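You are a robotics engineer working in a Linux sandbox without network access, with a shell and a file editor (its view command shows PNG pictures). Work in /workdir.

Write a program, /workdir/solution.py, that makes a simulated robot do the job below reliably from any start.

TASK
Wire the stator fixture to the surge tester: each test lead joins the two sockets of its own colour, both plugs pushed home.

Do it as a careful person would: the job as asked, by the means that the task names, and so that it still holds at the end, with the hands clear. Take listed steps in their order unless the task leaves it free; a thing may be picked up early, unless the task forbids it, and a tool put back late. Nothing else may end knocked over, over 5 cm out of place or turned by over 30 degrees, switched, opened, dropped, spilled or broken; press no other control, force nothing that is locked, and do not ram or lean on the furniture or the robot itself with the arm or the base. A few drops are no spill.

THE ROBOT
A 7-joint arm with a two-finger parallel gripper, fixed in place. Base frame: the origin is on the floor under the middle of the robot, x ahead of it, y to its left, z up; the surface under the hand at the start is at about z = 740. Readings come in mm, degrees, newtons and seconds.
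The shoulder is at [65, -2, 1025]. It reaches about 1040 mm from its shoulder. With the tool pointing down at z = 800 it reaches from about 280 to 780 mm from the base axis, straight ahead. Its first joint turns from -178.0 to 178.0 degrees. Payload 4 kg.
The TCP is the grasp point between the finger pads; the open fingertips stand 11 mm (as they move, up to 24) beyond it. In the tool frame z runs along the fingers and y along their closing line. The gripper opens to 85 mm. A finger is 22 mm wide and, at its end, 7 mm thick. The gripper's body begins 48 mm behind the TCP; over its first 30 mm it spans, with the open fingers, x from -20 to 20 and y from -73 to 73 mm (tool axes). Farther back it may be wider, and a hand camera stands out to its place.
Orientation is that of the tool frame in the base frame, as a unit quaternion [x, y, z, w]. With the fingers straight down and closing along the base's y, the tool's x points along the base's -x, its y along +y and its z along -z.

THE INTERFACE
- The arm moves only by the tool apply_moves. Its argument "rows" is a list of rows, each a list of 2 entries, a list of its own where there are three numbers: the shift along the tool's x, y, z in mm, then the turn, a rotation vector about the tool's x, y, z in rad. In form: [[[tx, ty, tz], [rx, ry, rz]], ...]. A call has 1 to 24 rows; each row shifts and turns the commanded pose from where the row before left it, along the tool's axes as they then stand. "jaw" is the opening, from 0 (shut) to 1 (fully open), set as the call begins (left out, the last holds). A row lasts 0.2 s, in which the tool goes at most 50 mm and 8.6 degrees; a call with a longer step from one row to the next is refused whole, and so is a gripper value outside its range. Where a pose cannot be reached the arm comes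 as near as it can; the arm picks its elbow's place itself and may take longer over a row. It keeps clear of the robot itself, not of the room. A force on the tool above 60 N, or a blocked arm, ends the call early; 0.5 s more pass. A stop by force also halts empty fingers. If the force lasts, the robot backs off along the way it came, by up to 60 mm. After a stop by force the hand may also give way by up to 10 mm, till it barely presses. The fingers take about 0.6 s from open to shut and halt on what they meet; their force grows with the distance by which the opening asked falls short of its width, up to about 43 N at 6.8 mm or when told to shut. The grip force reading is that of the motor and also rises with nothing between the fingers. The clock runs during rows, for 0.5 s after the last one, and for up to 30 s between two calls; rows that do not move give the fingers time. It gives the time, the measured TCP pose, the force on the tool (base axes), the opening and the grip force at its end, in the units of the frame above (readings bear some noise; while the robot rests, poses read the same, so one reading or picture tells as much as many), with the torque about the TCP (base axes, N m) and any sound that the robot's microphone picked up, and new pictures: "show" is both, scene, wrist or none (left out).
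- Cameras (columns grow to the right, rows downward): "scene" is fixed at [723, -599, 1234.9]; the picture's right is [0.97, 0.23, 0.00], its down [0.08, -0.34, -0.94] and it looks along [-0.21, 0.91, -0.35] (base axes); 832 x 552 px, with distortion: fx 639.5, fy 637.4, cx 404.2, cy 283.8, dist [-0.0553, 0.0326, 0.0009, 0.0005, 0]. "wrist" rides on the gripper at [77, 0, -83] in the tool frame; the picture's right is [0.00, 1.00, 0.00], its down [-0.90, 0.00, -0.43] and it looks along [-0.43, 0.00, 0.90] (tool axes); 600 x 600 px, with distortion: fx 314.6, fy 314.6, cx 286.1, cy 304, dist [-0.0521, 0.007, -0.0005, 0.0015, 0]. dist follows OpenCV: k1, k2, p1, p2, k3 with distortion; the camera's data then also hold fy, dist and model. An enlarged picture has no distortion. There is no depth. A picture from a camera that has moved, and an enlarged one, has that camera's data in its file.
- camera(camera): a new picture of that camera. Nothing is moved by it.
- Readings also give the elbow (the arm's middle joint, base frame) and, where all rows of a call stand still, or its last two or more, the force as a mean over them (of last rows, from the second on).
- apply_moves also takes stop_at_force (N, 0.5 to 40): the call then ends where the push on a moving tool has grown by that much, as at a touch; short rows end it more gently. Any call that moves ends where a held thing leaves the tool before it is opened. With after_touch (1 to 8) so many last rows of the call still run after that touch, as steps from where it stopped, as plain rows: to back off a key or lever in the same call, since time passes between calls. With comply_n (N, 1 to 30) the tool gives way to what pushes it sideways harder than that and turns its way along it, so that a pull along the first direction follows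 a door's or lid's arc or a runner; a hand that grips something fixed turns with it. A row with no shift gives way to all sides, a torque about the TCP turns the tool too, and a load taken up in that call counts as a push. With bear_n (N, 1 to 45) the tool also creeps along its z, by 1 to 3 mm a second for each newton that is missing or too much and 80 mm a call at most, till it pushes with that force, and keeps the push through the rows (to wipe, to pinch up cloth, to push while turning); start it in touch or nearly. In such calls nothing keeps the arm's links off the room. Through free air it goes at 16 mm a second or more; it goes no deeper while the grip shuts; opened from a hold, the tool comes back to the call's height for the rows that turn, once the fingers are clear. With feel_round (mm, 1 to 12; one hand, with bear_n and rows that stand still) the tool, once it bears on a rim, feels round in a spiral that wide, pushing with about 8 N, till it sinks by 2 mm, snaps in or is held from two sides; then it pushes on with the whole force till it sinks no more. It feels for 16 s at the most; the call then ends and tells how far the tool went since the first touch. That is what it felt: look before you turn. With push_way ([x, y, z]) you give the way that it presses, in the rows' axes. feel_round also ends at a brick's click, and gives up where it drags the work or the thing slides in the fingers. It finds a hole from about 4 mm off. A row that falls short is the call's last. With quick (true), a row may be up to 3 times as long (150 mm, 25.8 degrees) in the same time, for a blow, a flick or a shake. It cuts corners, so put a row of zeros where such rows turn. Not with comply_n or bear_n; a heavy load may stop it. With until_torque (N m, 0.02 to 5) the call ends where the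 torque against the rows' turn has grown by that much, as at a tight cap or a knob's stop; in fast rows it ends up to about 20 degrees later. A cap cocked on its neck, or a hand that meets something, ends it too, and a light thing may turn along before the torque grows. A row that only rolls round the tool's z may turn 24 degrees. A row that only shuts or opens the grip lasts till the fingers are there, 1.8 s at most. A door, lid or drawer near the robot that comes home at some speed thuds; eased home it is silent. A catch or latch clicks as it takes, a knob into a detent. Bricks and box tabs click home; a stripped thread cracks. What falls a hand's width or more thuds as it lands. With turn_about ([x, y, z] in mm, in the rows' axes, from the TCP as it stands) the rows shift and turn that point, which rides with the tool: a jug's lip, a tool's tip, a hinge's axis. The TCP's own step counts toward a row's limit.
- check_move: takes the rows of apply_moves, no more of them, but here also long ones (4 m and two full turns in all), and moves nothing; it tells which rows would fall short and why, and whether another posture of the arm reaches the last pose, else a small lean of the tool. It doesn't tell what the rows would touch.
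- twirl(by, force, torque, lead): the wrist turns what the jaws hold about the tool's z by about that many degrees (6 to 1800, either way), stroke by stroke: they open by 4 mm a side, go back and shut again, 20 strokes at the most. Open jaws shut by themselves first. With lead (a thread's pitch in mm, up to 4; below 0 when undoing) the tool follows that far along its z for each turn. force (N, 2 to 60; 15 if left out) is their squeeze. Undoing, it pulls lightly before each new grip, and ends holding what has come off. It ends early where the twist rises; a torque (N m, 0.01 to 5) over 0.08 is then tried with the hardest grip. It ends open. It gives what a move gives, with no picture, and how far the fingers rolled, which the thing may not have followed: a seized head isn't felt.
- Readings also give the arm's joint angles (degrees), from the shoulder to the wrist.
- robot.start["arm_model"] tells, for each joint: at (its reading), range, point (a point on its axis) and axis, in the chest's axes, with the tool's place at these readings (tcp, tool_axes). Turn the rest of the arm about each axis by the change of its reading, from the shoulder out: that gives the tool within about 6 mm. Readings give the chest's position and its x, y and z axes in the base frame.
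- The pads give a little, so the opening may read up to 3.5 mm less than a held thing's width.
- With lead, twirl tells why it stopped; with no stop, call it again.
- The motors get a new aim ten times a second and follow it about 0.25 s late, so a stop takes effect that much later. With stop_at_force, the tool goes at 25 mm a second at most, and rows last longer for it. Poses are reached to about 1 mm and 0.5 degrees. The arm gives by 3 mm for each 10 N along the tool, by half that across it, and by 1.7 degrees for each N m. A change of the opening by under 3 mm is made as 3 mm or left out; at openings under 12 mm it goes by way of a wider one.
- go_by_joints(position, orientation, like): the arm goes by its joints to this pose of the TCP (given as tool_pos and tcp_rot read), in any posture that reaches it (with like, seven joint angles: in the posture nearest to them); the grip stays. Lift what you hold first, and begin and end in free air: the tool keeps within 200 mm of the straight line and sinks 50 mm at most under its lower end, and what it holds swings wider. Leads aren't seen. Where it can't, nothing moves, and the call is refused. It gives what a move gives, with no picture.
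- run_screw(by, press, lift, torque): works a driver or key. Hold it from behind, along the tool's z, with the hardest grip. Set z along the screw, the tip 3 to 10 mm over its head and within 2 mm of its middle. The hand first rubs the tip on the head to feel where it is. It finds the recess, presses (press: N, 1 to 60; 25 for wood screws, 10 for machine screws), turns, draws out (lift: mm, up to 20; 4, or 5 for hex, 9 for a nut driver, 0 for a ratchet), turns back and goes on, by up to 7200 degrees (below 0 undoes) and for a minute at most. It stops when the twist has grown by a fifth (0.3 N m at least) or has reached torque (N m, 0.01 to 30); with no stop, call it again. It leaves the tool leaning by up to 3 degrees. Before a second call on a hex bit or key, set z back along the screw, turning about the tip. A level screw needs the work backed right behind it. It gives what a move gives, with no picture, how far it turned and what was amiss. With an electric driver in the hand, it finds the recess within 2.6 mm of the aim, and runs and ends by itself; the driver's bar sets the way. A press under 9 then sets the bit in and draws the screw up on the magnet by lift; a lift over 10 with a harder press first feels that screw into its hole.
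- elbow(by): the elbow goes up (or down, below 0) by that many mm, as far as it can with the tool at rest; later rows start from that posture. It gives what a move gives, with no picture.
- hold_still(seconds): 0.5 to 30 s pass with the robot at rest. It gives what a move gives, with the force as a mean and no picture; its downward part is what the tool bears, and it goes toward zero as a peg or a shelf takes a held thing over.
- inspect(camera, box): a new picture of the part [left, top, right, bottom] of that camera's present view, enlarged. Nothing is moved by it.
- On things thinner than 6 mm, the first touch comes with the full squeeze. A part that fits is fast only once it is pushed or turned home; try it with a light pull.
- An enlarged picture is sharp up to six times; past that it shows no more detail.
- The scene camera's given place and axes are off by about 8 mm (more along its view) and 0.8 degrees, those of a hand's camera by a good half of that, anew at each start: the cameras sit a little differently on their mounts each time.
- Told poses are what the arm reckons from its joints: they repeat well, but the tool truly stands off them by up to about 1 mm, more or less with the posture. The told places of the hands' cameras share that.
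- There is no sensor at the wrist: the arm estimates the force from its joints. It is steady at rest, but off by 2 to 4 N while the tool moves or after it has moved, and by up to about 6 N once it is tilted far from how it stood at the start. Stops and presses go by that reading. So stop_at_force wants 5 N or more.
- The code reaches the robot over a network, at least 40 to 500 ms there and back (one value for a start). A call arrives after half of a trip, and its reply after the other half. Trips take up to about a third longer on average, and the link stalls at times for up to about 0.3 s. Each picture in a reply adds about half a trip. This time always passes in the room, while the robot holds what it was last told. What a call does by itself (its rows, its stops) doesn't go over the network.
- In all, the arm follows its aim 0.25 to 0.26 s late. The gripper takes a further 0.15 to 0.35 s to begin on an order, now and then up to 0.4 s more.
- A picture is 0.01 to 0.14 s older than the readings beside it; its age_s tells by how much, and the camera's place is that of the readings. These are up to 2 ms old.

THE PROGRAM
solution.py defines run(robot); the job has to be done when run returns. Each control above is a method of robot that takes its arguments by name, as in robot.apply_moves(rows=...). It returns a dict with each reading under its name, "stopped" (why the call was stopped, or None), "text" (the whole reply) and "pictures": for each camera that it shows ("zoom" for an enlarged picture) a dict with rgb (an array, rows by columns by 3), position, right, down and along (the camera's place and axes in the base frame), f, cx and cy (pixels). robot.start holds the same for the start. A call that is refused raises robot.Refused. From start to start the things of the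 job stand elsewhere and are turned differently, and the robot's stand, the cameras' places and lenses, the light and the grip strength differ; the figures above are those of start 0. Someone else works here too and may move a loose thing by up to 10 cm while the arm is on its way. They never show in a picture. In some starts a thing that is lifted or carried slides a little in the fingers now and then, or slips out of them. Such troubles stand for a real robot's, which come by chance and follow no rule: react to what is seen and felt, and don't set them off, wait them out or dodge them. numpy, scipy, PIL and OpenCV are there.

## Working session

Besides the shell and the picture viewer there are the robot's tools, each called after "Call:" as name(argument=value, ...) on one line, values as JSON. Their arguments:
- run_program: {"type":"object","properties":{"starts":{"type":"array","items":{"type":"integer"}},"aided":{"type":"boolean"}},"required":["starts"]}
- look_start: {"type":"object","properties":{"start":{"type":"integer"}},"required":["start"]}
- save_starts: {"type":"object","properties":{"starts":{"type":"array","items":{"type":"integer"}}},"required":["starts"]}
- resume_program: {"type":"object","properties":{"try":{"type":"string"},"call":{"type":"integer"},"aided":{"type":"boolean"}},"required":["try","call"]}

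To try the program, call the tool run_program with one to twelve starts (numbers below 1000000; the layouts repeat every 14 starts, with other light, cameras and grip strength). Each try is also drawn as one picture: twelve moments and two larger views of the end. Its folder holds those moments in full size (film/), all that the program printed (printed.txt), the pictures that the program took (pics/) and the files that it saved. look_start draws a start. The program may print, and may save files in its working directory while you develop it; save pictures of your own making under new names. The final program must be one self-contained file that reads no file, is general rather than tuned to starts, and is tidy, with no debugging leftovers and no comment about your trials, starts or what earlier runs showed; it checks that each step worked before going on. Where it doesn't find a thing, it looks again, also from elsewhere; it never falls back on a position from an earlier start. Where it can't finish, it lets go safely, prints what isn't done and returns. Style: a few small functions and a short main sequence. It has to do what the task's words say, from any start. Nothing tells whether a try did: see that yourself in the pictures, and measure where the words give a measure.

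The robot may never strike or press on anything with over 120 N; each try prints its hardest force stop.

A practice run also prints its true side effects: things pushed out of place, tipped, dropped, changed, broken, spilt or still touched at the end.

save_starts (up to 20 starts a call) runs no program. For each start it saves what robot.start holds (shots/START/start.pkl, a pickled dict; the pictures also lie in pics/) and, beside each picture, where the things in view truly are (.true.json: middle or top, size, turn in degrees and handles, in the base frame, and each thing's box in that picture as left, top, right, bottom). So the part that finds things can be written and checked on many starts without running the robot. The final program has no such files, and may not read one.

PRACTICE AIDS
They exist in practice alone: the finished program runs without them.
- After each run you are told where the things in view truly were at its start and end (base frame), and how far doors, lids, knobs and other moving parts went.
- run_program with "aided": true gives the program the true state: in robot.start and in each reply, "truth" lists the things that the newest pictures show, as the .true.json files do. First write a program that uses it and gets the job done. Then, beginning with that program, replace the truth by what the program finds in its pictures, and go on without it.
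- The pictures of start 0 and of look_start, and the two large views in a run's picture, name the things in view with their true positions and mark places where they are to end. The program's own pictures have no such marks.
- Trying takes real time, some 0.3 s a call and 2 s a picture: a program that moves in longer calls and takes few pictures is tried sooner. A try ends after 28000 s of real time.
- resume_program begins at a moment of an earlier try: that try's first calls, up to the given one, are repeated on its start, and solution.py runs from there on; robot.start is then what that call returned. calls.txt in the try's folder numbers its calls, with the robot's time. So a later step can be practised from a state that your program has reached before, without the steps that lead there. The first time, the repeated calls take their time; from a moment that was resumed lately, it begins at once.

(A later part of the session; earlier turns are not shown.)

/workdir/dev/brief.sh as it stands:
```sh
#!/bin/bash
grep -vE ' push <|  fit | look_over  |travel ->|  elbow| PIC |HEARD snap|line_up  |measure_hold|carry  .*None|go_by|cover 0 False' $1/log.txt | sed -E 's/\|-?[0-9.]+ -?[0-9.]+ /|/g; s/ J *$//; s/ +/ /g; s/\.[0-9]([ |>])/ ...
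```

Call:
run_program(starts=[14,15,16,17,18,19,20,22,23,25,26,27], aided=true)

```text
start 14: the program ran to its end; ended at 690 s after 424 calls; force stops 0; side effects: none; picture: runs/016_start14/film.png
truly, at the start (base frame, mm): blue test lead middle [242.0, 443.0, 744.0]; blue test plug middle [260.0, 560.0, 746.0], turned -23.0 degrees; blue test plug middle [315.0, 536.0, 746.0], turned -23.0 degrees; green test lead middle [259.0, 373.0, 744.0]; green test plug middle [354.0, 443.0, 747.0], turned -68.0 degrees; green test plug middle [376.0, 388.0, 746.0], turned -68.0 degrees; red test lead middle [381.0, 233.0, 743.0]; red test plug middle [421.0, 344.0, 746.0], turned -34.0 degrees; red test plug middle [470.0, 310.0, 746.0], turned -34.0 degrees; black test lead middle [530.0, 119.0, 743.0]; black test plug middle [598.0, 215.0, 746.0], turned -50.0 degrees; black test plug middle [637.0, 169.0, 746.0], turned -50.0 degrees; yellow test lead middle [736.0, 99.0, 743.0]; yellow test plug middle [845.0, 145.0, 746.0], turned -82.0 degrees; yellow test plug middle [853.0, 86.0, 746.0], turned -82.0 degrees
truly, at the end (base frame, mm): blue test lead middle [510.0, 317.0, 772.0]; blue test plug middle [624.0, 331.0, 788.0], turned 138.0 degrees; blue test plug middle [479.0, 432.0, 788.0], turned 135.0 degrees; green test lead middle [566.0, 259.0, 775.0]; green test plug middle [705.0, 260.0, 788.0], turned -42.0 degrees; green test plug middle [530.0, 381.0, 788.0], turned -45.0 degrees; red test lead middle [488.0, 337.0, 765.0]; red test plug middle [428.0, 483.0, 788.0], turned -45.0 degrees; red test plug middle [651.0, 307.0, 788.0], turned -42.0 degrees; black test lead middle [569.0, 262.0, 765.0]; black test plug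 middle [504.0, 407.0, 788.0], turned -45.0 degrees; black test plug middle [732.0, 236.0, 788.0], turned -42.0 degrees; yellow test lead middle [517.0, 314.0, 775.0]; yellow test plug middle [678.0, 283.0, 788.0], turned -42.0 degrees; yellow test plug middle [453.0, 458.0, 788.0], turned -45.0 degrees; stator fixture middle [758.0, 374.0, 781.0], turned -41.0 degrees
END done 10 sim 688.7 real 1465

start 15: the program ran to its end; ended at 567 s after 403 calls; force stops 0; side effects: none; picture: runs/016_start15/film.png
truly, at the start (base frame, mm): blue test lead middle [86.0, 441.0, 744.0]; blue test plug middle [125.0, 557.0, 746.0], turned -30.0 degrees; blue test plug middle [174.0, 513.0, 746.0], turned -36.0 degrees; green test lead middle [149.0, 446.0, 743.0]; green test plug middle [254.0, 498.0, 746.0], turned -80.0 degrees; green test plug middle [269.0, 440.0, 746.0], turned -75.0 degrees; red test lead middle [279.0, 286.0, 743.0]; red test plug middle [348.0, 381.0, 746.0], turned -51.0 degrees; red test plug middle [386.0, 335.0, 746.0], turned -51.0 degrees; black test lead middle [422.0, 103.0, 744.0]; black test plug middle [481.0, 212.0, 746.0], turned -41.0 degrees; black test plug middle [517.0, 163.0, 746.0], turned -37.0 degrees; yellow test lead middle [420.0, 37.0, 743.0]; yellow test plug middle [527.0, 89.0, 747.0], turned -78.0 degrees; yellow test plug middle [531.0, 47.0, 746.0], turned -68.0 degrees; stator fixture middle [656.0, 381.0, 781.0], turned -58.0 degrees
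truly, at the end (base frame, mm): blue test lead middle [377.0, 356.0, 779.0]; blue test plug middle [516.0, 378.0, 788.0], turned -58.0 degrees; blue test plug middle [373.0, 470.0, 788.0], turned -45.0 degrees; green test lead middle [443.0, 313.0, 773.0]; green test plug middle [424.0, 418.0, 788.0], turned -45.0 degrees; green test plug middle [573.0, 287.0, 788.0], turned -59.0 degrees; red test lead middle [370.0, 373.0, 765.0]; red test plug middle [323.0, 521.0, 788.0], turned -45.0 degrees; red test plug middle [535.0, 347.0, 788.0], turned -58.0 degrees; black test lead middle [450.0, 314.0, 771.0]; black test plug middle [592.0, 256.0, 788.0], turned -59.0 degrees; black test plug middle [399.0, 444.0, 788.0], turned -45.0 degrees; yellow test lead middle [397.0, 348.0, 770.0]; yellow test plug middle [554.0, 317.0, 788.0], turned -58.0 degrees; yellow test plug middle [348.0, 495.0, 788.0], turned -45.0 degrees; surge tester middle [424.0, 519.0, 815.0], turned -46.0 degrees
Trying again: the arm was held up.
END done 10 sim 566.3 real 1305

start 16: the program ran to its end; ended at 755 s after 438 calls; force stops 0; side effects: none; picture: runs/016_start16/film.png
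truly, at the start (base frame, mm): blue test lead middle [175.0, 506.0, 743.0]; blue test plug middle [238.0, 605.0, 746.0], turned -47.0 degrees; blue test plug middle [279.0, 561.0, 746.0], turned -47.0 degrees; green test lead middle [251.0, 372.0, 743.0]; green test plug middle [273.0, 488.0, 746.0], turned -26.0 degrees; green test plug middle [327.0, 462.0, 746.0], turned -26.0 degrees; red test lead middle [276.0, 268.0, 743.0]; red test plug middle [357.0, 354.0, 746.0], turned -58.0 degrees; red test plug middle [389.0, 303.0, 746.0], turned -58.0 degrees; black test lead middle [499.0, -20.0, 744.0]; black test plug middle [472.0, 95.0, 746.0], turned 2.0 degrees; black test plug middle [532.0, 93.0, 747.0], turned -9.0 degrees; yellow test lead middle [534.0, -18.0, 744.0]; yellow test plug middle [631.0, 50.0, 746.0], turned -69.0 degrees; yellow test plug middle [650.0, -6.0, 746.0], turned -67.0 degrees; surge tester middle [493.0, 447.0, 815.0], turned -45.0 degrees
truly, at the end (base frame, mm): blue test lead middle [439.0, 286.0, 772.0]; blue test plug middle [569.0, 305.0, 788.0], turned -57.0 degrees; blue test plug middle [443.0, 397.0, 788.0], turned -45.0 degrees; green test lead middle [498.0, 223.0, 768.0]; green test plug middle [629.0, 215.0, 788.0], turned -57.0 degrees; green test plug middle [495.0, 346.0, 788.0], turned -44.0 degrees; red test lead middle [427.0, 300.0, 765.0]; red test plug middle [392.0, 447.0, 788.0], turned -45.0 degrees; red test plug middle [589.0, 275.0, 788.0], turned -57.0 degrees; black test lead middle [491.0, 218.0, 765.0]; black test plug middle [469.0, 371.0, 788.0], turned -45.0 degrees; black test plug middle [648.0, 185.0, 788.0], turned -57.0 degrees; yellow test lead middle [458.0, 282.0, 773.0];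 yellow test plug middle [609.0, 245.0, 788.0], turned -57.0 degrees; yellow test plug middle [418.0, 422.0, 788.0], turned -44.0 degrees; surge tester middle [494.0, 447.0, 815.0], turned -45.0 degrees
Trying again: the arm was held up.
END done 10 sim 753.5 real 1613

start 17: the program ran to its end; ended at 830 s after 530 calls; force stops 0; side effects: none; picture: runs/016_start17/film.png
truly, at the start (base frame, mm): blue test lead middle [256.0, 378.0, 743.0]; blue test plug middle [310.0, 483.0, 746.0], turned -42.0 degrees; blue test plug middle [355.0, 442.0, 746.0], turned -42.0 degrees; green test lead middle [302.0, 260.0, 743.0]; green test plug middle [362.0, 362.0, 746.0], turned -45.0 degrees; green test plug middle [404.0, 319.0, 746.0], turned -45.0 degrees; red test lead middle [364.0, 190.0, 743.0]; red test plug middle [438.0, 282.0, 746.0], turned -53.0 degrees; red test plug middle [474.0, 234.0, 746.0], turned -53.0 degrees; black test lead middle [459.0, -22.0, 742.0]; black test plug middle [482.0, 94.0, 746.0], turned -26.0 degrees; black test plug middle [536.0, 68.0, 746.0], turned -26.0 degrees; yellow test lead middle [575.0, -80.0, 743.0]; yellow test plug middle [667.0, -5.0, 746.0], turned -65.0 degrees; yellow test plug middle [692.0, -59.0, 746.0], turned -65.0 degrees
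truly, at the end (base frame, mm): blue test lead middle [495.0, 251.0, 771.0]; blue test plug middle [626.0, 274.0, 788.0], turned -53.0 degrees; blue test plug middle [479.0, 361.0, 788.0], turned -45.0 degrees; green test lead middle [553.0, 199.0, 767.0]; green test plug middle [691.0, 189.0, 788.0], turned -53.0 degrees; green test plug middle [530.0, 310.0, 788.0], turned -44.0 degrees; red test lead middle [480.0, 269.0, 765.0]; red test plug middle [428.0, 412.0, 788.0], turned -45.0 degrees; red test plug middle [647.0, 246.0, 788.0], turned -53.0 degrees; black test lead middle [548.0, 188.0, 764.0]; black test plug middle [504.0, 336.0, 788.0], turned -45.0 degrees; black test plug middle [713.0, 160.0, 788.0], turned -53.0 degrees; yellow test lead middle [506.0, 241.0, 772.0]; yellow test plug middle [669.0, 217.0, 788.0], turned -53.0 degrees; yellow test plug middle [453.0, 387.0, 788.0], turned -45.0 degrees; stator fixture middle [766.0, 290.0, 781.0], turned -53.0 degrees
Trying again: the arm was held up.
Trying again: the arm was held up.
Trying again: the plug does not lie as it was seen.
END done 10 sim 829.2 real 1676

start 18: the program ran to its end; ended at 1323 s after 1022 calls; force stops 0; side effects: test lead blue is still touched; picture: runs/016_start18/film.png
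truly, at the start (base frame, mm): blue test lead middle [135.0, 632.0, 743.0]; blue test plug middle [241.0, 684.0, 746.0], turned -79.0 degrees; blue test plug middle [253.0, 625.0, 746.0], turned -79.0 degrees; green test lead middle [228.0, 335.0, 743.0]; green test plug middle [235.0, 454.0, 746.0], turned -18.0 degrees; green test plug middle [292.0, 435.0, 746.0], turned -18.0 degrees; red test lead middle [323.0, 277.0, 743.0]; red test plug middle [380.0, 379.0, 746.0], turned -43.0 degrees; red test plug middle [425.0, 338.0, 746.0], turned -43.0 degrees; black test lead middle [376.0, 207.0, 743.0]; black test plug middle [468.0, 282.0, 746.0], turned -67.0 degrees; black test plug middle [492.0, 227.0, 746.0], turned -67.0 degrees; yellow test lead middle [662.0, 54.0, 743.0]; yellow test plug middle [653.0, 172.0, 746.0], turned -11.0 degrees; yellow test plug middle [712.0, 161.0, 746.0], turned -11.0 degrees
truly, at the end (base frame, mm): blue test lead middle [150.0, 243.0, 735.0]; blue test plug middle [262.0, 292.0, 784.0], turned -70.0 degrees; blue test plug middle [226.0, 248.0, 747.0], turned -28.0 degrees; green test lead middle [420.0, 224.0, 765.0]; green test plug middle [554.0, 278.0, 788.0], turned -47.0 degrees; green test plug middle [351.0, 299.0, 788.0], turned -37.0 degrees; red test lead middle [331.0, 291.0, 780.0]; red test plug middle [236.0, 386.0, 788.0], turned -37.0 degrees; red test plug middle [505.0, 330.0, 788.0], turned -47.0 degrees; black test lead middle [407.0, 213.0, 765.0]; black test plug middle [322.0, 321.0, 788.0], turned -37.0 degrees; black test plug middle [579.0, 252.0, 788.0], turned -47.0 degrees; yellow test lead middle [360.0, 269.0, 782.0]; yellow test plug middle [530.0, 305.0, 788.0], turned -47.0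 degrees; yellow test plug middle [265.0, 364.0, 788.0], turned -37.0 degrees; surge tester middle [336.0, 399.0, 815.0], turned -37.0 degrees
Trying again: the arm was held up.
Trying again: the arm was held up.
Trying again: the arm was held up.
Trying again: the arm was held up.
Trying again: the arm was held up.
Trying again: the plug has slid too far in the fingers.
Trying again: the plug does not lie as it was seen.
Trying again: the arm was held up.
Trying again: the arm was held up.
Trying again: the arm was held up.
Trying again: the arm was held up.
Trying again: the plug does not lie as it was seen.
Trying again: no part of the lead can be taken.
Trying again: no part of the lead can be taken.
Trying again: no part of the lead can be taken.
Trying again: no part of the lead can be taken.
Trying again: no part of the lead can be taken.
Trying again: no part of the lead can be taken.
Not done: the blue lead is not plugged in at both ends.
END done 8 sim 1322.0 real 3017

start 19: the program ran to its end; ended at 640 s after 430 calls; force stops 0; side effects: none; picture: runs/016_start19/film.png
truly, at the start (base frame, mm): blue test lead middle [405.0, 59.0, 743.0]; blue test plug middle [485.0, 147.0, 746.0], turned -57.0 degrees; blue test plug middle [517.0, 96.0, 746.0], turned -57.0 degrees; green test lead middle [342.0, -92.0, 743.0]; green test plug middle [435.0, -19.0, 746.0], turned -66.0 degrees; green test plug middle [459.0, -74.0, 746.0], turned -66.0 degrees; red test lead middle [328.0, -187.0, 743.0]; red test plug middle [430.0, -127.0, 746.0], turned -74.0 degrees; red test plug middle [446.0, -185.0, 746.0], turned -74.0 degrees; black test lead middle [253.0, -285.0, 742.0]; black test plug middle [370.0, -270.0, 746.0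], turned -97.0 degrees; black test plug middle [363.0, -329.0, 746.0], turned -97.0 degrees; yellow test lead middle [422.0, -563.0, 743.0]; yellow test plug middle [540.0, -567.0, 746.0], turned -107.0 degrees; yellow test plug middle [523.0, -624.0, 746.0], turned -107.0 degrees; surge tester middle [615.0, -133.0, 815.0], turned -90.0 degrees
truly, at the end (base frame, mm): blue test lead middle [433.0, -226.0, 782.0]; blue test plug middle [529.0, -138.0, 788.0], turned -86.0 degrees; blue test plug middle [510.0, -303.0, 788.0], turned -88.0 degrees; green test lead middle [440.0, -308.0, 775.0]; green test plug middle [516.0, -411.0, 788.0], turned -87.0 degrees; green test plug middle [533.0, -210.0, 788.0], turned -86.0 degrees; red test lead middle [458.0, -202.0, 772.0]; red test plug middle [512.0, -339.0, 788.0], turned -88.0 degrees; red test plug middle [525.0, -66.0, 788.0], turned -86.0 degrees; black test lead middle [441.0, -311.0, 764.0]; black test plug middle [531.0, -174.0, 788.0], turned -87.0 degrees; black test plug middle [517.0, -447.0, 788.0], turned -88.0 degrees; yellow test lead middle [450.0, -243.0, 777.0]; yellow test plug middle [514.0, -375.0, 788.0], turned -87.0 degrees; yellow test plug middle [527.0, -102.0, 788.0], turned -86.0 degrees; stator fixture middle [635.0, -369.0, 781.0], turned -87.0 degrees
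Trying again: the arm was held up.
END done 10 sim 639.5 real 1441

start 20: the program ran to its end; ended at 941 s after 536 calls; force stops 0; side effects: none; picture: runs/016_start20/film.png
truly, at the start (base frame, mm): blue test lead middle [161.0, 407.0, 741.0]; blue test plug middle [208.0, 514.0, 746.0], turned -39.0 degrees; blue test plug middle [256.0, 478.0, 747.0], turned -40.0 degrees; green test lead middle [244.0, 468.0, 751.0]; green test plug middle [316.0, 563.0, 746.0], turned -73.0 degrees; green test plug middle [334.0, 506.0, 746.0], turned -73.0 degrees; red test lead middle [325.0, 384.0, 743.0]; red test plug middle [388.0, 483.0, 746.0], turned -47.0 degrees; red test plug middle [429.0, 439.0, 746.0], turned -47.0 degrees; black test lead middle [416.0, 218.0, 743.0]; black test plug middle [452.0, 331.0, 746.0], turned -32.0 degrees; black test plug middle [503.0, 299.0, 746.0], turned -32.0 degrees; yellow test lead middle [583.0, 19.0, 743.0]; yellow test plug middle [605.0, 136.0, 746.0], turned -25.0 degrees; yellow test plug middle [659.0, 110.0, 746.0], turned -25.0 degrees; surge tester middle [493.0, 588.0, 815.0], turned -45.0 degrees
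truly, at the end (base frame, mm): blue test lead middle [444.0, 415.0, 779.0]; blue test plug middle [443.0, 538.0, 788.0], turned -45.0 degrees; blue test plug middle [541.0, 402.0, 788.0], turned -47.0 degrees; green test lead middle [490.0, 358.0, 779.0]; green test plug middle [615.0, 323.0, 788.0], turned -47.0 degrees; green test plug middle [494.0, 487.0, 788.0], turned -45.0 degrees; red test lead middle [418.0, 426.0, 764.0]; red test plug middle [392.0, 589.0, 788.0], turned -44.0 degrees; red test plug middle [565.0, 376.0, 788.0], turned -47.0 degrees; black test lead middle [491.0, 349.0, 767.0]; black test plug middle [469.0, 513.0, 788.0], turned -45.0 degrees; black test plug middle [639.0, 297.0, 788.0], turned -47.0 degrees; yellow test lead middle [446.0, 402.0, 776.0]; yellow test plug middle [590.0, 350.0, 788.0], turned -47.0 degrees; yellow test plug middle [418.0, 564.0, 788.0], turned -45.0 degrees; stator fixture middle [679.0, 432.0, 781.0], turned -47.0 degrees
Trying again: the arm was held up.
END done 10 sim 938.8 real 2044

start 22: the program ran to its end; ended at 852 s after 588 calls; force stops 0; side effects: none; picture: runs/016_start22/film.png
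truly, at the start (base frame, mm): blue test lead middle [212.0, 641.0, 743.0]; blue test plug middle [298.0, 722.0, 746.0], turned -62.0 degrees; blue test plug middle [327.0, 669.0, 746.0], turned -62.0 degrees; green test lead middle [269.0, 400.0, 743.0]; green test plug middle [339.0, 496.0, 746.0], turned -51.0 degrees; green test plug middle [377.0, 449.0, 746.0], turned -51.0 degrees; red test lead middle [360.0, 364.0, 743.0]; red test plug middle [448.0, 443.0, 746.0], turned -63.0 degrees; red test plug middle [475.0, 389.0, 746.0], turned -63.0 degrees; black test lead middle [524.0, 126.0, 743.0]; black test plug middle [528.0, 244.0, 746.0], turned -17.0 degrees; black test plug middle [586.0, 227.0, 746.0], turned -17.0 degrees; yellow test lead middle [685.0, 154.0, 743.0]; yellow test plug middle [793.0, 203.0, 746.0], turned -80.0 degrees; yellow test plug middle [803.0, 143.0, 746.0], turned -80.0 degrees
truly, at the end (base frame, mm): blue test lead middle [477.0, 393.0, 774.0]; blue test plug middle [603.0, 418.0, 788.0], turned -62.0 degrees; blue test plug middle [479.0, 503.0, 788.0], turned -45.0 degrees; green test lead middle [538.0, 348.0, 770.0]; green test plug middle [530.0, 452.0, 788.0], turned -45.0 degrees; green test plug middle [653.0, 322.0, 788.0], turned -62.0 degrees; red test lead middle [460.0, 406.0, 763.0]; red test plug middle [428.0, 553.0, 788.0], turned -44.0 degrees; red test plug middle [620.0, 386.0, 788.0], turned -62.0 degrees; black test lead middle [522.0, 334.0, 774.0]; black test plug middle [670.0, 290.0, 788.0], turned -63.0 degrees; black test plug middle [504.0, 477.0, 788.0], turned -44.0 degrees; yellow test lead middle [485.0, 388.0, 778.0]; yellow test plug middle [637.0, 354.0, 788.0], turned -62.0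 degrees; yellow test plug middle [453.0, 528.0, 788.0], turned -45.0 degrees; surge tester middle [529.0, 553.0, 815.0], turned -45.0 degrees
Trying again: the arm was held up.
Trying again: the arm was held up.
Trying again: the arm was held up.
Trying again: the arm was held up.
END done 10 sim 850.5 real 1991

start 23: the program ran to its end; ended at 727 s after 454 calls; force stops 0; side effects: none; picture: runs/016_start23/film.png
truly, at the start (base frame, mm): blue test lead middle [387.0, 186.0, 743.0]; blue test plug middle [501.0, 216.0, 746.0], turned -90.0 degrees; blue test plug middle [501.0, 156.0, 746.0], turned -90.0 degrees; green test lead middle [373.0, -34.0, 743.0]; green test plug middle [470.0, 32.0, 746.0], turned -70.0 degrees; green test plug middle [490.0, -24.0, 746.0], turned -70.0 degrees; red test lead middle [328.0, -58.0, 744.0]; red test plug middle [444.0, -73.0, 747.0], turned -112.0 degrees; red test plug middle [420.0, -135.0, 746.0], turned -115.0 degrees; black test lead middle [368.0, -354.0, 743.0]; black test plug middle [486.0, -357.0, 746.0], turned -107.0 degrees; black test plug middle [469.0, -415.0, 746.0], turned -107.0 degrees; yellow test lead middle [356.0, -463.0, 743.0]; yellow test plug middle [471.0, -489.0, 746.0], turned -118.0 degrees; yellow test plug middle [444.0, -542.0, 746.0], turned -118.0 degrees
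truly, at the end (base frame, mm): blue test lead middle [469.0, -175.0, 780.0]; blue test plug middle [577.0, -258.0, 788.0], turned -99.0 degrees; blue test plug middle [544.0, -83.0, 788.0], turned -90.0 degrees; green test lead middle [478.0, -259.0, 779.0]; green test plug middle [544.0, -155.0, 788.0], turned -90.0 degrees; green test plug middle [560.0, -364.0, 788.0], turned 80.0 degrees; red test lead middle [475.0, -152.0, 768.0]; red test plug middle [544.0, -11.0, 788.0], turned -89.0 degrees; red test plug middle [572.0, -293.0, 788.0], turned -100.0 degrees; black test lead middle [476.0, -256.0, 769.0]; black test plug middle [555.0, -400.0, 788.0], turned -100.0 degrees; black test plug middle [544.0, -119.0, 788.0], turned -89.0 degrees; yellow test lead middle [479.0, -188.0, 785.0]; yellow test plug middle [566.0, -329.0, 788.0], turned -99.0 degrees; yellow test plug middle [544.0, -47.0, 788.0], turned -90.0 degrees; stator fixture middle [686.0, -348.0, 781.0], turned -99.0 degrees
Trying again: the plug does not lie as it was seen.
Trying again: the plug does not lie as it was seen.
END done 10 sim 726.0 real 1480

start 25: the program ran to its end; ended at 531 s after 371 calls; force stops 0; side effects: none; picture: runs/016_start25/film.png
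truly, at the start (base frame, mm): blue test lead middle [421.0, 35.0, 743.0]; blue test plug middle [532.0, 74.0, 746.0], turned -86.0 degrees; blue test plug middle [537.0, 14.0, 746.0], turned -86.0 degrees; green test lead middle [330.0, -27.0, 743.0]; green test plug middle [447.0, -40.0, 746.0], turned -111.0 degrees; green test plug middle [426.0, -96.0, 746.0], turned -111.0 degrees; red test lead middle [391.0, -250.0, 743.0]; red test plug middle [487.0, -180.0, 746.0], turned -69.0 degrees; red test plug middle [509.0, -236.0, 746.0], turned -69.0 degrees; black test lead middle [325.0, -343.0, 743.0]; black test plug middle [429.0, -287.0, 746.0], turned -77.0 degrees; black test plug middle [443.0, -345.0, 746.0], turned -77.0 degrees; yellow test lead middle [236.0, -501.0, 740.0]; yellow test plug middle [352.0, -478.0, 746.0], turned -93.0 degrees; yellow test plug middle [349.0, -537.0, 746.0], turned -93.0 degrees
truly, at the end (base frame, mm): blue test lead middle [492.0, -221.0, 772.0]; blue test plug middle [609.0, -298.0, 788.0], turned -110.0 degrees; blue test plug middle [546.0, -132.0, 788.0], turned -91.0 degrees; green test lead middle [478.0, -300.0, 766.0]; green test plug middle [573.0, -399.0, 788.0], turned -110.0 degrees; green test plug middle [544.0, -204.0, 788.0], turned -90.0 degrees; red test lead middle [489.0, -195.0, 764.0]; red test plug middle [547.0, -60.0, 788.0], turned -91.0 degrees; red test plug middle [597.0, -332.0, 788.0], turned -110.0 degrees; black test lead middle [465.0, -295.0, 765.0]; black test plug middle [545.0, -168.0, 788.0], turned -91.0 degrees; black test plug middle [561.0, -433.0, 788.0], turned -110.0 degrees; yellow test lead middle [483.0, -228.0, 778.0]; yellow test plug middle [585.0, -366.0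, 788.0], turned -110.0 degrees; yellow test plug middle [546.0, -96.0, 788.0], turned -91.0 degrees; surge tester middle [617.0, -133.0, 815.0], turned -91.0 degrees
END done 10 sim 530.5 real 1262

start 26: the program ran to its end; ended at 559 s after 406 calls; force stops 0; side effects: none; picture: runs/016_start26/film.png
truly, at the start (base frame, mm): blue test lead middle [251.0, 542.0, 743.0]; blue test plug middle [354.0, 598.0, 746.0], turned -76.0 degrees; blue test plug middle [369.0, 540.0, 746.0], turned -76.0 degrees; green test lead middle [278.0, 251.0, 743.0]; green test plug middle [346.0, 348.0, 746.0], turned -50.0 degrees; green test plug middle [384.0, 302.0, 746.0], turned -50.0 degrees; red test lead middle [423.0, 157.0, 743.0]; red test plug middle [454.0, 271.0, 746.0], turned -30.0 degrees; red test plug middle [506.0, 241.0, 746.0], turned -30.0 degrees; black test lead middle [592.0, 15.0, 743.0]; black test plug middle [665.0, 108.0, 746.0], turned -53.0 degrees; black test plug middle [701.0, 61.0, 746.0], turned -53.0 degrees; yellow test lead middle [596.0, -182.0, 741.0]; yellow test plug middle [651.0, -78.0, 746.0], turned -43.0 degrees; yellow test plug middle [695.0, -118.0, 746.0], turned -43.0 degrees
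truly, at the end (base frame, mm): blue test lead middle [512.0, 219.0, 782.0]; blue test plug middle [642.0, 248.0, 788.0], turned -59.0 degrees; blue test plug middle [515.0, 329.0, 788.0], turned -47.0 degrees; green test lead middle [560.0, 157.0, 775.0]; green test plug middle [697.0, 155.0, 788.0], turned -60.0 degrees; green test plug middle [564.0, 277.0, 788.0], turned -46.0 degrees; red test lead middle [496.0, 238.0, 765.0]; red test plug middle [465.0, 381.0, 788.0], turned -46.0 degrees; red test plug middle [660.0, 217.0, 788.0], turned -59.0 degrees; black test lead middle [569.0, 163.0, 771.0]; black test plug middle [716.0, 124.0, 788.0], turned -59.0 degrees; black test plug middle [540.0, 303.0, 788.0], turned -46.0 degrees; yellow test lead middle [524.0, 215.0, 782.0]; yellow test plug middle [678.0, 186.0, 788.0], turned -59.0 degrees; yellow test plug middle [490.0, 355.0, 788.0], turned -46.0 degrees; surge tester middle [566.0, 378.0, 815.0], turned -46.0 degrees
Trying again: the arm was held up.
END done 10 sim 558.4 real 1216

start 27: the program ran to its end; ended at 887 s after 494 calls; force stops 0; side effects: none; picture: runs/016_start27/film.png
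truly, at the start (base frame, mm): blue test lead middle [122.0, 511.0, 743.0]; blue test plug middle [193.0, 606.0, 746.0], turned -52.0 degrees; blue test plug middle [230.0, 558.0, 746.0], turned -52.0 degrees; green test lead middle [176.0, 385.0, 743.0]; green test plug middle [239.0, 485.0, 746.0], turned -47.0 degrees; green test plug middle [280.0, 441.0, 746.0], turned -47.0 degrees; red test lead middle [235.0, 251.0, 743.0]; red test plug middle [304.0, 352.0, 746.0], turned -48.0 degrees; red test plug middle [340.0, 298.0, 746.0], turned -49.0 degrees; black test lead middle [367.0, 223.0, 743.0]; black test plug middle [428.0, 326.0, 746.0], turned -40.0 degrees; black test plug middle [467.0, 284.0, 746.0], turned -46.0 degrees; yellow test lead middle [624.0, 172.0, 743.0]; yellow test plug middle [730.0, 224.0, 746.0], turned -78.0 degrees; yellow test plug middle [742.0, 165.0, 746.0], turned -78.0 degrees; surge tester middle [423.0, 518.0, 815.0], turned -45.0 degrees
truly, at the end (base frame, mm): blue test lead middle [386.0, 359.0, 774.0]; blue test plug middle [517.0, 386.0, 788.0], turned -53.0 degrees; blue test plug middle [373.0, 468.0, 788.0], turned -45.0 degrees; green test lead middle [444.0, 307.0, 767.0]; green test plug middle [582.0, 300.0, 788.0], turned -53.0 degrees; green test plug middle [424.0, 417.0, 788.0], turned -45.0 degrees; red test lead middle [371.0, 375.0, 769.0]; red test plug middle [322.0, 519.0, 788.0], turned -45.0 degrees; red test plug middle [539.0, 357.0, 788.0], turned -53.0 degrees; black test lead middle [440.0, 295.0, 764.0]; black test plug middle [398.0, 442.0, 788.0], turned -45.0 degrees; black test plug middle [604.0, 271.0, 788.0], turned -53.0 degrees; yellow test lead middle [399.0, 349.0, 772.0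]; yellow test plug middle [560.0, 328.0, 788.0], turned -53.0 degrees; yellow test plug middle [347.0, 493.0, 788.0], turned -45.0 degrees; stator fixture middle [657.0, 401.0, 781.0], turned -53.0 degrees
Trying again: the arm was held up.
END done 10 sim 885.2 real 1733
```

```bash
cd /workdir; dev/brief.sh runs/016_start18 165 | grep -vE ' pick \w+ <|seats|check row' | sed -E 's/apply_moves stopped in//; s/the force on the tool changed by as much as was asked; the commanded pose now lies/FORCE/; s/; the commanded pose is now the measured one//; s/\([0-9.]+, [0-9.]+\)//g; s/-> <-1[0-9] -?0 [23][0-9]\|-?1[78][0-9]>//' | cut -c1-130 | head -90
```

```text
 13 c10 survey -> 
 36 c24 choose red [<389 388 746|47> <434 348 746|46>] -> [<434 348 746|46> F ]
 73 c55 push_home <515 336 789|44> <-15 0 29|179> -> True
 78 c60 choose red [<386 395 746|73>] -> [<386 395 746|73> T ]
 117 c89 push_home <329 528 788|45> <-13 0 29|179> -> True
 124 c94 choose black [<481 288 746|23> <504 232 746|23>] -> [<504 232 746|23> F ]
 157 c120 push_home <591 259 788|44> <-14 0 29|-179> -> True
 163 c125 choose black [<476 304 746|67>] -> [<476 304 746|67> T ]
 200 c152 push_home <405 451 788|45> <-12 0 31|-179> -> True
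 205 c156 travel SETBACK the arm was held up <276 415 972|-116> [9.00 26.80 -72.90 115.60 54.50 39.10 130.40] 17.50
 205 c156 look_over SETBACK the arm was held up <276 415 972|-116> [9.00 26.80 -72.90 115.60 54.50 39.10 130.40] 17.50
 206 c159 choose green [<297 448 746|71> <239 466 746|72>] -> [<297 448 746|71> T ]
 242 c187 push_home <453 416 789|55> <-15 0 30|179> -> False
 245 c189 STOP  row 1: FORCE on the row's line, as far along as th
 246 c190 STOP  row 1: FORCE on the row's line, as far along as th
 248 c190 put_down -> None
 265 c207 pulled [-0.8, 2.3, 1.2] <398 359 809|-131>
 265 c207 unplug green T 
 283 c227 push_home <430 396 789|48> <-16 0 32|-179> -> True
 292 c236 choose green [<236 467 746|97>] -> [<236 467 746|97> F ]
 338 c264 push_home <563 287 789|43> <-13 0 28|179> -> True
 344 c269 choose yellow [<658 184 746|78> <718 173 746|78>] -> [<658 184 746|78> F ]
 403 c298 push_home <537 313 788|43> <-15 0 30|179> -> True
 409 c303 choose yellow [<653 152 746|6>] -> [<653 152 746|6> T ]
 460 c334 push_home <350 468 789|48> <-14 0 29|-179> -> False
 463 c336 STOP  row 1: FORCE on the row's line, as far along as th
 465 c337 STOP  row 1: FORCE on the row's line, as far along as th
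 466 c337 put_down -> None
 483 c351 pulled [-2.5, 2.6, 0.8] <300 403 809|-127>
 483 c351 unplug yellow T 
 498 c367 push_home <328 442 789|52> <-15 0 29|180> -> True
 508 c376 choose blue [<255 687 746|10> <267 629 746|12>] -> [<267 629 746|12> T ]
 557 c407 push_home <357 420 789|52> <-15 0 30|-179> -> False
 560 c409 STOP  row 1: the held thing left the tool [-1.20 2.60 1.40] [312.90 366.10 817.80]
 561 c410 STOP  row 1: FORCE on the row's line, as far along as th
 563 c410 put_down -> None
 582 c426 pulled [-1.0, 3.7, 0.9] <316 367 809|-127>
 582 c426 unplug blue T 
 600 c446 push_home <345 407 788|52> <-15 0 31|179> -> True
 609 c455 choose blue [<195 524 746|81>] -> None
 615 c461 spot_beside blue -> [<561 99 746|43> F [<608 144 1207|-136> <529 68 1009|-136>]]
 627 c472 HEARD pop
 630 c472 pulled [-0.9, 1.9, 1.8] <316 368 809|-127>
 630 c472 unplug blue T <608 144 1207|-136> <529 68 1009|-136> <465 294 866|-147> 
 701 c501 push_home <488 365 789|43> <-17 0 30|-179> -> True
 705 c503 lay_out_again blue -> None
 709 c507 choose blue [<619 146 746|-10>] -> [<619 146 746|-10> T ]
 758 c539 push_home <345 409 789|52> <-15 0 30|-179> -> False
 760 c541 STOP  row 1: FORCE on the row's line, as far along as th
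 761 c542 STOP  row 1: FORCE on the row's line, as far along as th
 763 c542 put_down -> None
 774 c555 choose blue [] -> None
 776 c558 choose blue [] -> None
 780 c561 choose blue [] -> None
 782 c564 choose blue [] -> None
 784 c567 choose blue [] -> None
 788 c570 choose blue [] -> None
 791 c574 choose blue [] -> None
 797 c580 spot_beside blue -> [<126 438 747|53> T [<165 490 1208|-126> <99 402 1010|-126>]]
 809 c590 STOP  row 4: FORCE on the row's line, as far along as th
 811 c592 HEARD pop
 814 c592 pulled [-1.8, 0.4, 0.9] <460 322 808|-147>
 814 c592 unplug blue F <165 490 1208|-126> <99 402 1010|-126> <301 347 874|-126> -> <-13 1 30|-179>
 814 c593 STOP  row 15: FORCE on the row's line, as far along as t
 839 c595 STOP  row 1: FORCE on the row's line, as far along as th
 841 c595 put_down -> None
 841 c596 HEARD thud, thud
 845 c597 lay_out_again SETBACK the arm was held up <175 402 1151|-130> [-5.90 16.00 -104.90 94.80 -147.50 -69.60 -52.60] 17.50
 858 c610 pulled [-2.7, 0.3, 1.3] <310 358 809|-126>
 858 c610 unplug blue T 
 877 c631 push_home <338 398 789|53> <-16 0 31|179> -> True
 887 c640 choose blue [] -> None
 890 c643 choose blue [] -> None
 892 c646 choose blue [] -> None
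 894 c649 choose blue [] -> None
 897 c652 choose blue [] -> None
 901 c655 choose blue [] -> None
 905 c659 choose blue [] -> None
 911 c665 spot_beside blue -> [<521 99 747|43> F [<568 144 1207|-136> <489 68 1009|-136>]]
 925 c677 HEARD pop
 927 c677 pulled [-1.3, 1.4, 2.1] <311 359 808|-126>
 927 c677 unplug blue T <568 144 1207|-136> <489 68 1009|-136> <466 294 866|-147> 
 979 c686 line_up SETBACK the plug has slid too far in the fingers <448 313 807|-146> [-22.90 77.70 -82.50 114.60 -93.80 -43.90 -5
 986 c688 put_down -> None
 990 c690 lay_out_again SETBACK the plug has slid too far in the fingers <378 210 957|-147> [-44.40 65.10 -107.10 122.20 -122.30 -
 997 c702 choose blue [<407 261 746|86>] -> [<407 261 746|86> T ]
1001 c706 pick SETBACK the plug does not lie as it was seen <405 237 823|-93> [-24.10 95.90 -110.50 121.50 -91.50 -85.80 -10.00] 1
1014 c720 choose blue [<406 262 746|86>] -> [<406 262 746|86> T ]
1018 c724 cover 0 True
1058 c752 push_home <340 399 789|53> <-8 0 25|-179> -> False
```

```bash
cd /workdir && for s in 14 15 16 17 19 20 22 23 25 26 27; do echo "== $s"; grep -E 'STOP|SETBACK|REFUSED|lay_out|towing|cover [1-9]|cover 0 True|HEARD [^sp]' runs/016_start$s/log.txt | sed -E 's/apply_moves stopped in//; s/the force on the tool changed by as much as was asked; the commanded pose now lies[^[]*/FORCE /; s/; the commanded pose is now the measured one//; s/\.[0-9]+//g; s/ +/ /g; s/the held thing left the tool/SLIP/; s/the arm was held up/held up/' | cut -c1-125; done
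```

```text
== 14
 387 c239 lay_out_again green -> None J 
 396 c247 cover 0 True
 401 c252 STOP row 6: FORCE [0 0 0] [207 394 770]
== 15
 376 c272 STOP row 2: SLIP [-0 0 -0] [460 139 814]
 379 c272 carry SETBACK held up <460 139 814|179 25 120> [9 45 -42 110 -115 -63 -149] 0
== 16
 139 c94 REFUSED go_by_joints it found no way there; nothing moved
 433 c270 STOP row 6: SLIP [1 0 2] [552 154 844]
 433 c270 HEARD thud
 440 c270 carry SETBACK held up <552 154 844|179 24 159> [74 67 88 111 103 -57 16] 0
 575 c332 lay_out_again yellow -> None J 
 582 c339 cover 0 True
== 17
 328 c221 pick SETBACK the plug does not lie as it was seen <426 320 823|179 25 -71> [39 39 20 104 127 -49 124] 17
 437 c279 lay_out_again green -> None J 
== 19
 465 c311 STOP row 1: SLIP [0 0 0] [494 -100 819]
 467 c312 STOP row 1: FORCE [-1 0 3] [492 -99 813]
== 20
 456 c261 lay_out_again green -> None J 
 618 c357 STOP row 3: SLIP [-0 -0 -2] [513 375 811]
 744 c422 lay_out_again blue -> None J 
== 22
 47 c32 STOP row 4: SLIP [0 -0 -0] [422 462 847]
 47 c32 HEARD thud
 52 c32 carry SETBACK held up <422 462 847|-179 24 -147> [17 70 -83 98 96 78 94] 0
 316 c237 cover 40 True
 343 c246 STOP row 2: SLIP [-1 -1 1] [475 448 803]
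 346 c246 line_up SETBACK held up <475 448 803|179 37 -135> [64 44 24 111 -134 17 -56] 0
 454 c304 lay_out_again black -> None J 
 459 c311 cover 0 True
 612 c431 STOP row 2: SLIP [-1 -0 0] [779 200 821]
 615 c431 carry SETBACK held up <779 200 821|-179 24 -170> [-0 63 -42 63 -121 -47 -40] 0
== 23
 295 c199 pick SETBACK the plug does not lie as it was seen <480 -47 821|-179 25 -117> [-7 35 24 116 -57 48 -42] 18
 313 c216 pick SETBACK the plug does not lie as it was seen <479 -48 823|-179 25 -116> [-11 34 19 116 -54 46 -45] 18
 429 c273 lay_out_again green -> None J 
== 25
== 26
 218 c177 STOP row 4: SLIP [-2 0 -1] [400 285 843]
 218 c177 HEARD thud
 222 c177 carry SETBACK held up <400 285 843|179 24 -139> [91 69 99 130 -93 80 -96] 0
== 27
 185 c114 STOP row 1: FORCE [-5 -2 -3] [588 256 811]
 187 c115 STOP row 1: FORCE [-5 -2 -0] [588 256 810]
 308 c193 cover 0 True
 536 c303 lay_out_again green -> None J 
```

```bash
cd /workdir && awk '$2=="c152"||($2 ~ /^c1(7[0-9]|8[0-9]|90)$/)||($2 ~ /^c2(0[0-9]|2[0-7])$/)' runs/016_start18/log.txt | grep -E 'push|STOP|HEARD|seats|pulled|line_up  ' | sed -E 's/ +/ /g' | cut -c1-150; grep -h 'surge tester' runs/016_start18/printed.txt | head -2; python - <<'E'
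import pickle,glob
last=None
for f in sorted(glob.glob('/workdir/runs/016_start18/p*.pkl')):
    d=pickle.load(open(f,'rb'))
    for t in d['truth'] or []:
        if t['name']=='surge tester' and (t['centre'],t['yaw'])!=last: last=(t['centre'],t['yaw']); print(f[-18:],last)
E
```

```text
 200.5 c152 push_home <405.8 451.4 788.8|0.0 -0.0 45.5> <-12.2 0.2 31.7|179.8 -29.2 -179.0> -> True J 
 230.0 c172 line_up green T <-13.8 -0.1 30.1|179.9 -24.9 -179.7> -> [<453.7 416.4 789.2|-16.0 -0.0 55.4> <-15.6 0.4 30.3|-180.0 -23.1 179.8>] J [32, 4
 230.0 c172 push <-16.9 -0.4 0.0|-0.1 -0.3 -0.2> [0.0, 0.0, 0.0] None 12.70
 230.8 c173 push <-15.6 -0.1 -0.5|0.2 0.3 -0.1> [-0.03, 0.43, -0.71] None 12.70
 231.7 c174 push <-13.2 0.5 0.9|-0.0 -0.3 0.2> [0.72, -0.32, 1.16] None 12.70
 232.6 c175 push <-11.0 0.1 0.1|0.1 -0.0 0.1> [1.02, -1.19, 0.08] None 12.70
 233.4 c176 push <-10.0 0.1 -0.6|0.0 0.0 0.1> [3.01, -1.39, 1.79] None 12.70
 234.2 c177 push <-7.6 -0.3 -0.6|0.0 0.4 -0.4> [5.02, -0.56, 1.71] None 12.70
 235.1 c178 push <-6.9 -0.4 -0.5|-0.3 0.3 0.0> [6.55, -0.67, 2.41] None 12.70
 235.9 c179 push <-6.2 -0.2 -0.4|-0.3 0.3 -0.1> [8.47, -0.88, 1.31] None 12.70
 236.7 c180 push <-3.6 -0.2 -0.3|0.3 -0.1 0.3> [7.38, -0.55, 1.4] None 12.70
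 237.5 c181 push <-2.5 -0.1 -0.3|-0.1 -0.3 -0.2> [8.72, 0.12, 4.19] None 12.70
 238.4 c182 push <-2.3 -0.1 -0.4|-0.1 0.1 -0.0> [10.94, 0.4, 3.03] None 12.70
 239.2 c183 push <-2.3 -0.1 -0.4|0.0 0.2 -0.2> [14.02, 0.24, 2.04] None 12.70
 240.1 c184 push <-2.2 -0.0 -0.7|-0.2 0.5 0.1> [18.15, 0.57, 1.52] None 12.70
 240.9 c185 push <2.4 -0.7 -1.3|-0.1 -0.0 -0.0> [13.56, -0.4, 3.53] None 12.70
 241.7 c186 push <3.9 -1.0 -1.4|-0.1 0.1 0.1> [12.87, 0.85, 4.09] None 12.70
 242.6 c187 push_home <453.7 416.4 789.2|-16.0 -0.0 55.4> <-15.6 0.4 30.3|-180.0 -23.1 179.8> -> False J 
 245.2 c189 STOP apply_moves stopped in row 1: the force on the tool changed by as much as was asked; the commanded pose now lies on the row's line, a
 246.8 c190 STOP apply_moves stopped in row 1: the force on the tool changed by as much as was asked; the commanded pose now lies on the row's line, a
 265.2 c207 pulled [-0.8, 2.3, 1.2] <398.2 359.6 809.8|179.9 25.0 -131.7>
 277.4 c220 push <-4.8 -0.2 0.0|0.1 0.1 -0.1> [3.04, 2.6, -0.2] None 12.70
 278.2 c221 push <-4.4 -0.2 0.1|0.1 0.2 0.0> [5.43, 2.19, -0.6] None 12.70
 279.1 c222 push <-3.4 -0.2 -0.1|0.1 0.2 0.0> [8.59, 1.66, -2.0] None 12.70
 279.9 c223 push <-2.7 -0.2 0.0|0.1 0.1 -0.2> [9.96, 0.88, -2.1] None 12.70
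 280.7 c224 push <-1.7 -0.2 -0.5|-0.0 -0.0 0.2> [12.82, 1.44, -2.0] None 12.70
 281.5 c225 push <-1.4 -0.1 -0.5|-0.1 0.1 0.1> [15.19, 0.74, -2.0] None 12.70
 281.5 c226 HEARD snap
 282.4 c226 push <3.4 -0.4 -0.5|-0.1 0.0 0.0> [9.37, 0.35, 1.1] snap 12.70
 283.2 c227 push_home <430.6 396.6 789.0|0.0 -0.0 48.1> <-16.0 0.2 32.0|179.7 -24.5 -179.6> -> True J 
t18/p005_hover.pkl ([423.0, 518.0, 815.0], -45.0)
t18/p026_hover.pkl ([429.0, 505.0, 815.0], -35.0)
t18/p030_hover.pkl ([418.0, 488.0, 815.0], -42.0)
t18/p048_hover.pkl ([394.0, 467.0, 815.0], -38.0)
t18/p058_hover.pkl ([383.0, 454.0, 815.0], -38.0)
t18/p075_carry.pkl ([382.0, 456.0, 815.0], -38.0)
t18/p077_hover.pkl ([376.0, 447.0, 815.0], -37.0)
t18/p091_hover.pkl ([376.0, 446.0, 815.0], -37.0)
t18/p126_hover.pkl ([360.0, 427.0, 815.0], -37.0)
t18/p130_hover.pkl ([336.0, 399.0, 815.0], -37.0)
```

```bash
cd /workdir && grep -E ' c(189|190|336|337|409|410|541|542|590|593|595) ' runs/016_start18/log.txt | grep STOP | sed -E 's/apply_moves stopped in//; s/the force on the tool changed by as much as was asked; the commanded pose now lies[^[]*/FORCE /; s/ +/ /g'; grep -E 'PIC p02[1-7]' runs/016_start18/log.txt | tr '\n' ' '; echo; for r in 18; do awk '$2 ~ /^c(3(2[89]|3[0-4])|40[0-7]|53[3-9]|4(39|4[0-6]))$/' runs/016_start$r/log.txt | grep -E ' push <' | sed -E 's/ +/ /g; s/\|[^>]*>/>/' | cut -d' ' -f3,5- | tr '\n' ';'; done; grep -c 'push_home.*False' runs/016_*/log.txt | tr '\n' ' '; grep -h 'seats' runs/016_start18/log.txt | cut -c1-140 | head -8
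```

```text
 245.2 c189 STOP row 1: FORCE [-6.90 -2.30 3.20] [408.60 377.50 810.60]
 246.8 c190 STOP row 1: FORCE [-3.30 -1.90 2.30] [409.10 377.30 809.20]
 463.4 c336 STOP row 1: FORCE [-3.30 -3.90 -2.20] [310.00 418.80 812.10]
 465.4 c337 STOP row 1: FORCE [-2.00 -2.40 0.50] [309.90 419.20 810.20]
 560.4 c409 STOP row 1: the held thing left the tool; the commanded pose is now the measured one [-1.20 2.60 1.40] [312.90 366.10 817.80]
 561.8 c410 STOP row 1: FORCE [-3.20 -0.40 4.00] [313.50 365.60 810.70]
 760.6 c541 STOP row 1: FORCE [-2.00 -1.10 -0.90] [321.80 375.50 812.80]
 761.7 c542 STOP row 1: FORCE [-0.10 1.50 1.30] [322.30 376.80 808.20]
 809.0 c590 STOP row 4: FORCE [-1.90 0.50 0.40] [477.20 339.60 808.30]
 814.1 c593 STOP row 15: FORCE [0.50 0.30 -8.00] [213.60 450.70 1173.10]
 839.9 c595 STOP row 1: FORCE [-0.70 -1.10 -1.20] [185.90 420.40 1153.40]
 144.6 c106 PIC p021_line_up  163.1 c125 PIC p022_hover  167.6 c129 PIC p023_pick  182.5 c134 PIC p024_carry  185.8 c136 PIC p025_line_up  206.5 c159 PIC p026_hover  210.2 c163 PIC p027_pick 
c328 <-2.9 -0.3 -0.2> [11.06, 1.42, 3.6] None 12.70;c329 <-2.0 -0.5 -0.1> [14.08, 2.24, 3.0] None 12.70;c330 <-0.6 0.1 -0.2> [13.59, 1.13, 3.6] None 12.70;c331 <1.4 0.6 -0.3> [9.36, 0.17, 9.8] None 12.70;c332 <1.6 0.7 -0.3> [14.7, 0.65, 4.9] None 12.70;c333 <3.7 1.3 -0.1> [13.86, -0.37, 4.6] None 12.70;c400 <-2.0 -0.1 -1.1> [8.94, 1.81, 1.2] None 12.70;c401 <-2.1 -0.1 -1.1> [11.67, 0.88, 1.2] None 12.70;c402 <-2.0 -0.1 -1.1> [14.01, 1.28, 0.8] None 12.70;c403 <-1.7 -0.1 -1.2> [15.93, 2.88, 0.7] None 12.70;c404 <-1.5 -0.1 -1.2> [16.58, 2.37, 1.6] None 12.70;c405 <2.2 -0.0 -0.8> [17.37, 0.84, 2.3] None 12.70;c406 <4.1 0.0 -0.9> [18.35, 0.71, 1.1] None 12.70;c439 <-4.6 -0.4 -0.5> [3.79, 3.28, 3.5] None 12.70;c440 <-4.4 -0.1 -0.1>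 [4.81, 2.92, 2.6] None 12.70;c441 <-4.0 -0.1 -0.2> [6.62, 2.54, 2.0] None 12.70;c442 <-3.2 -0.3 -0.1> [9.23, 3.41, 0.7] None 12.70;c443 <-2.7 -0.2 -0.2> [11.43, 3.33, -0.4] None 12.70;c444 <-1.7 0.2 -0.9> [13.78, 4.87, -1.2] None 12.70;c445 <2.4 0.1 -0.8> [11.93, 3.83, 1.0] snap 12.70;c533 <-3.1 -0.2 -0.1> [11.16, 2.83, 2.1] None 12.70;c534 <-2.8 -0.2 -0.2> [13.16, 3.35, 1.4] None 12.70;c535 <-0.6 0.1 0.0> [12.81, 1.32, 1.1] None 12.70;c536 <1.8 0.3 -0.2> [13.51, 2.23, 0.2] None 12.70;c537 <1.9 0.3 -0.1> [14.9, 2.54, 1.8] None 12.70;c538 <5.1 0.3 -0.0> [12.28, 2.68, 4.3] None 12.70;runs/016_start14/log.txt:0 runs/016_start15/log.txt:0 runs/016_start16/log.txt:0 runs/016_start17/log.txt:2 runs/016_start18/log.txt:6 runs/016_start19/log.txt:1 runs/016_start20/log.txt:2 runs/016_start22/log.txt:4 runs/016_start23/log.txt:0 runs/016_start25/log.txt:0 runs/016_start26/log.txt:0 runs/016_start27/log.txt:2  252.7 c196 seats T {red:-1.25 yellow:None blue:None black:-1.75 green:3.75} [black red]
 288.5 c233 seats F {blue:None red:-1.00 yellow:None green:None black:-1.50} [red black]
 472.1 c343 seats T {red:-1.25 yellow:3.50 blue:None black:-2.25 green:-2.25} [black red green]
 504.7 c373 seats F {blue:None red:-1.25 yellow:-2.25 green:-2.50 black:-2.25} [red yellow green black]
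 570.0 c416 seats T {red:-1.25 yellow:-2.25 blue:5.25 black:-2.25 green:-2.50} [black red green yellow]
 605.6 c452 seats F {blue:None red:-1.25 yellow:-2.50 green:-2.25 black:-1.75} [red yellow green black]
 767.4 c548 seats T {red:-1.25 yellow:-2.25 blue:None black:-2.25 green:-2.00} [black red green yellow]
 770.5 c552 seats F {blue:-3.00 red:-1.25 yellow:-2.50 green:-2.25 black:-2.00} [blue red yellow green black]
```

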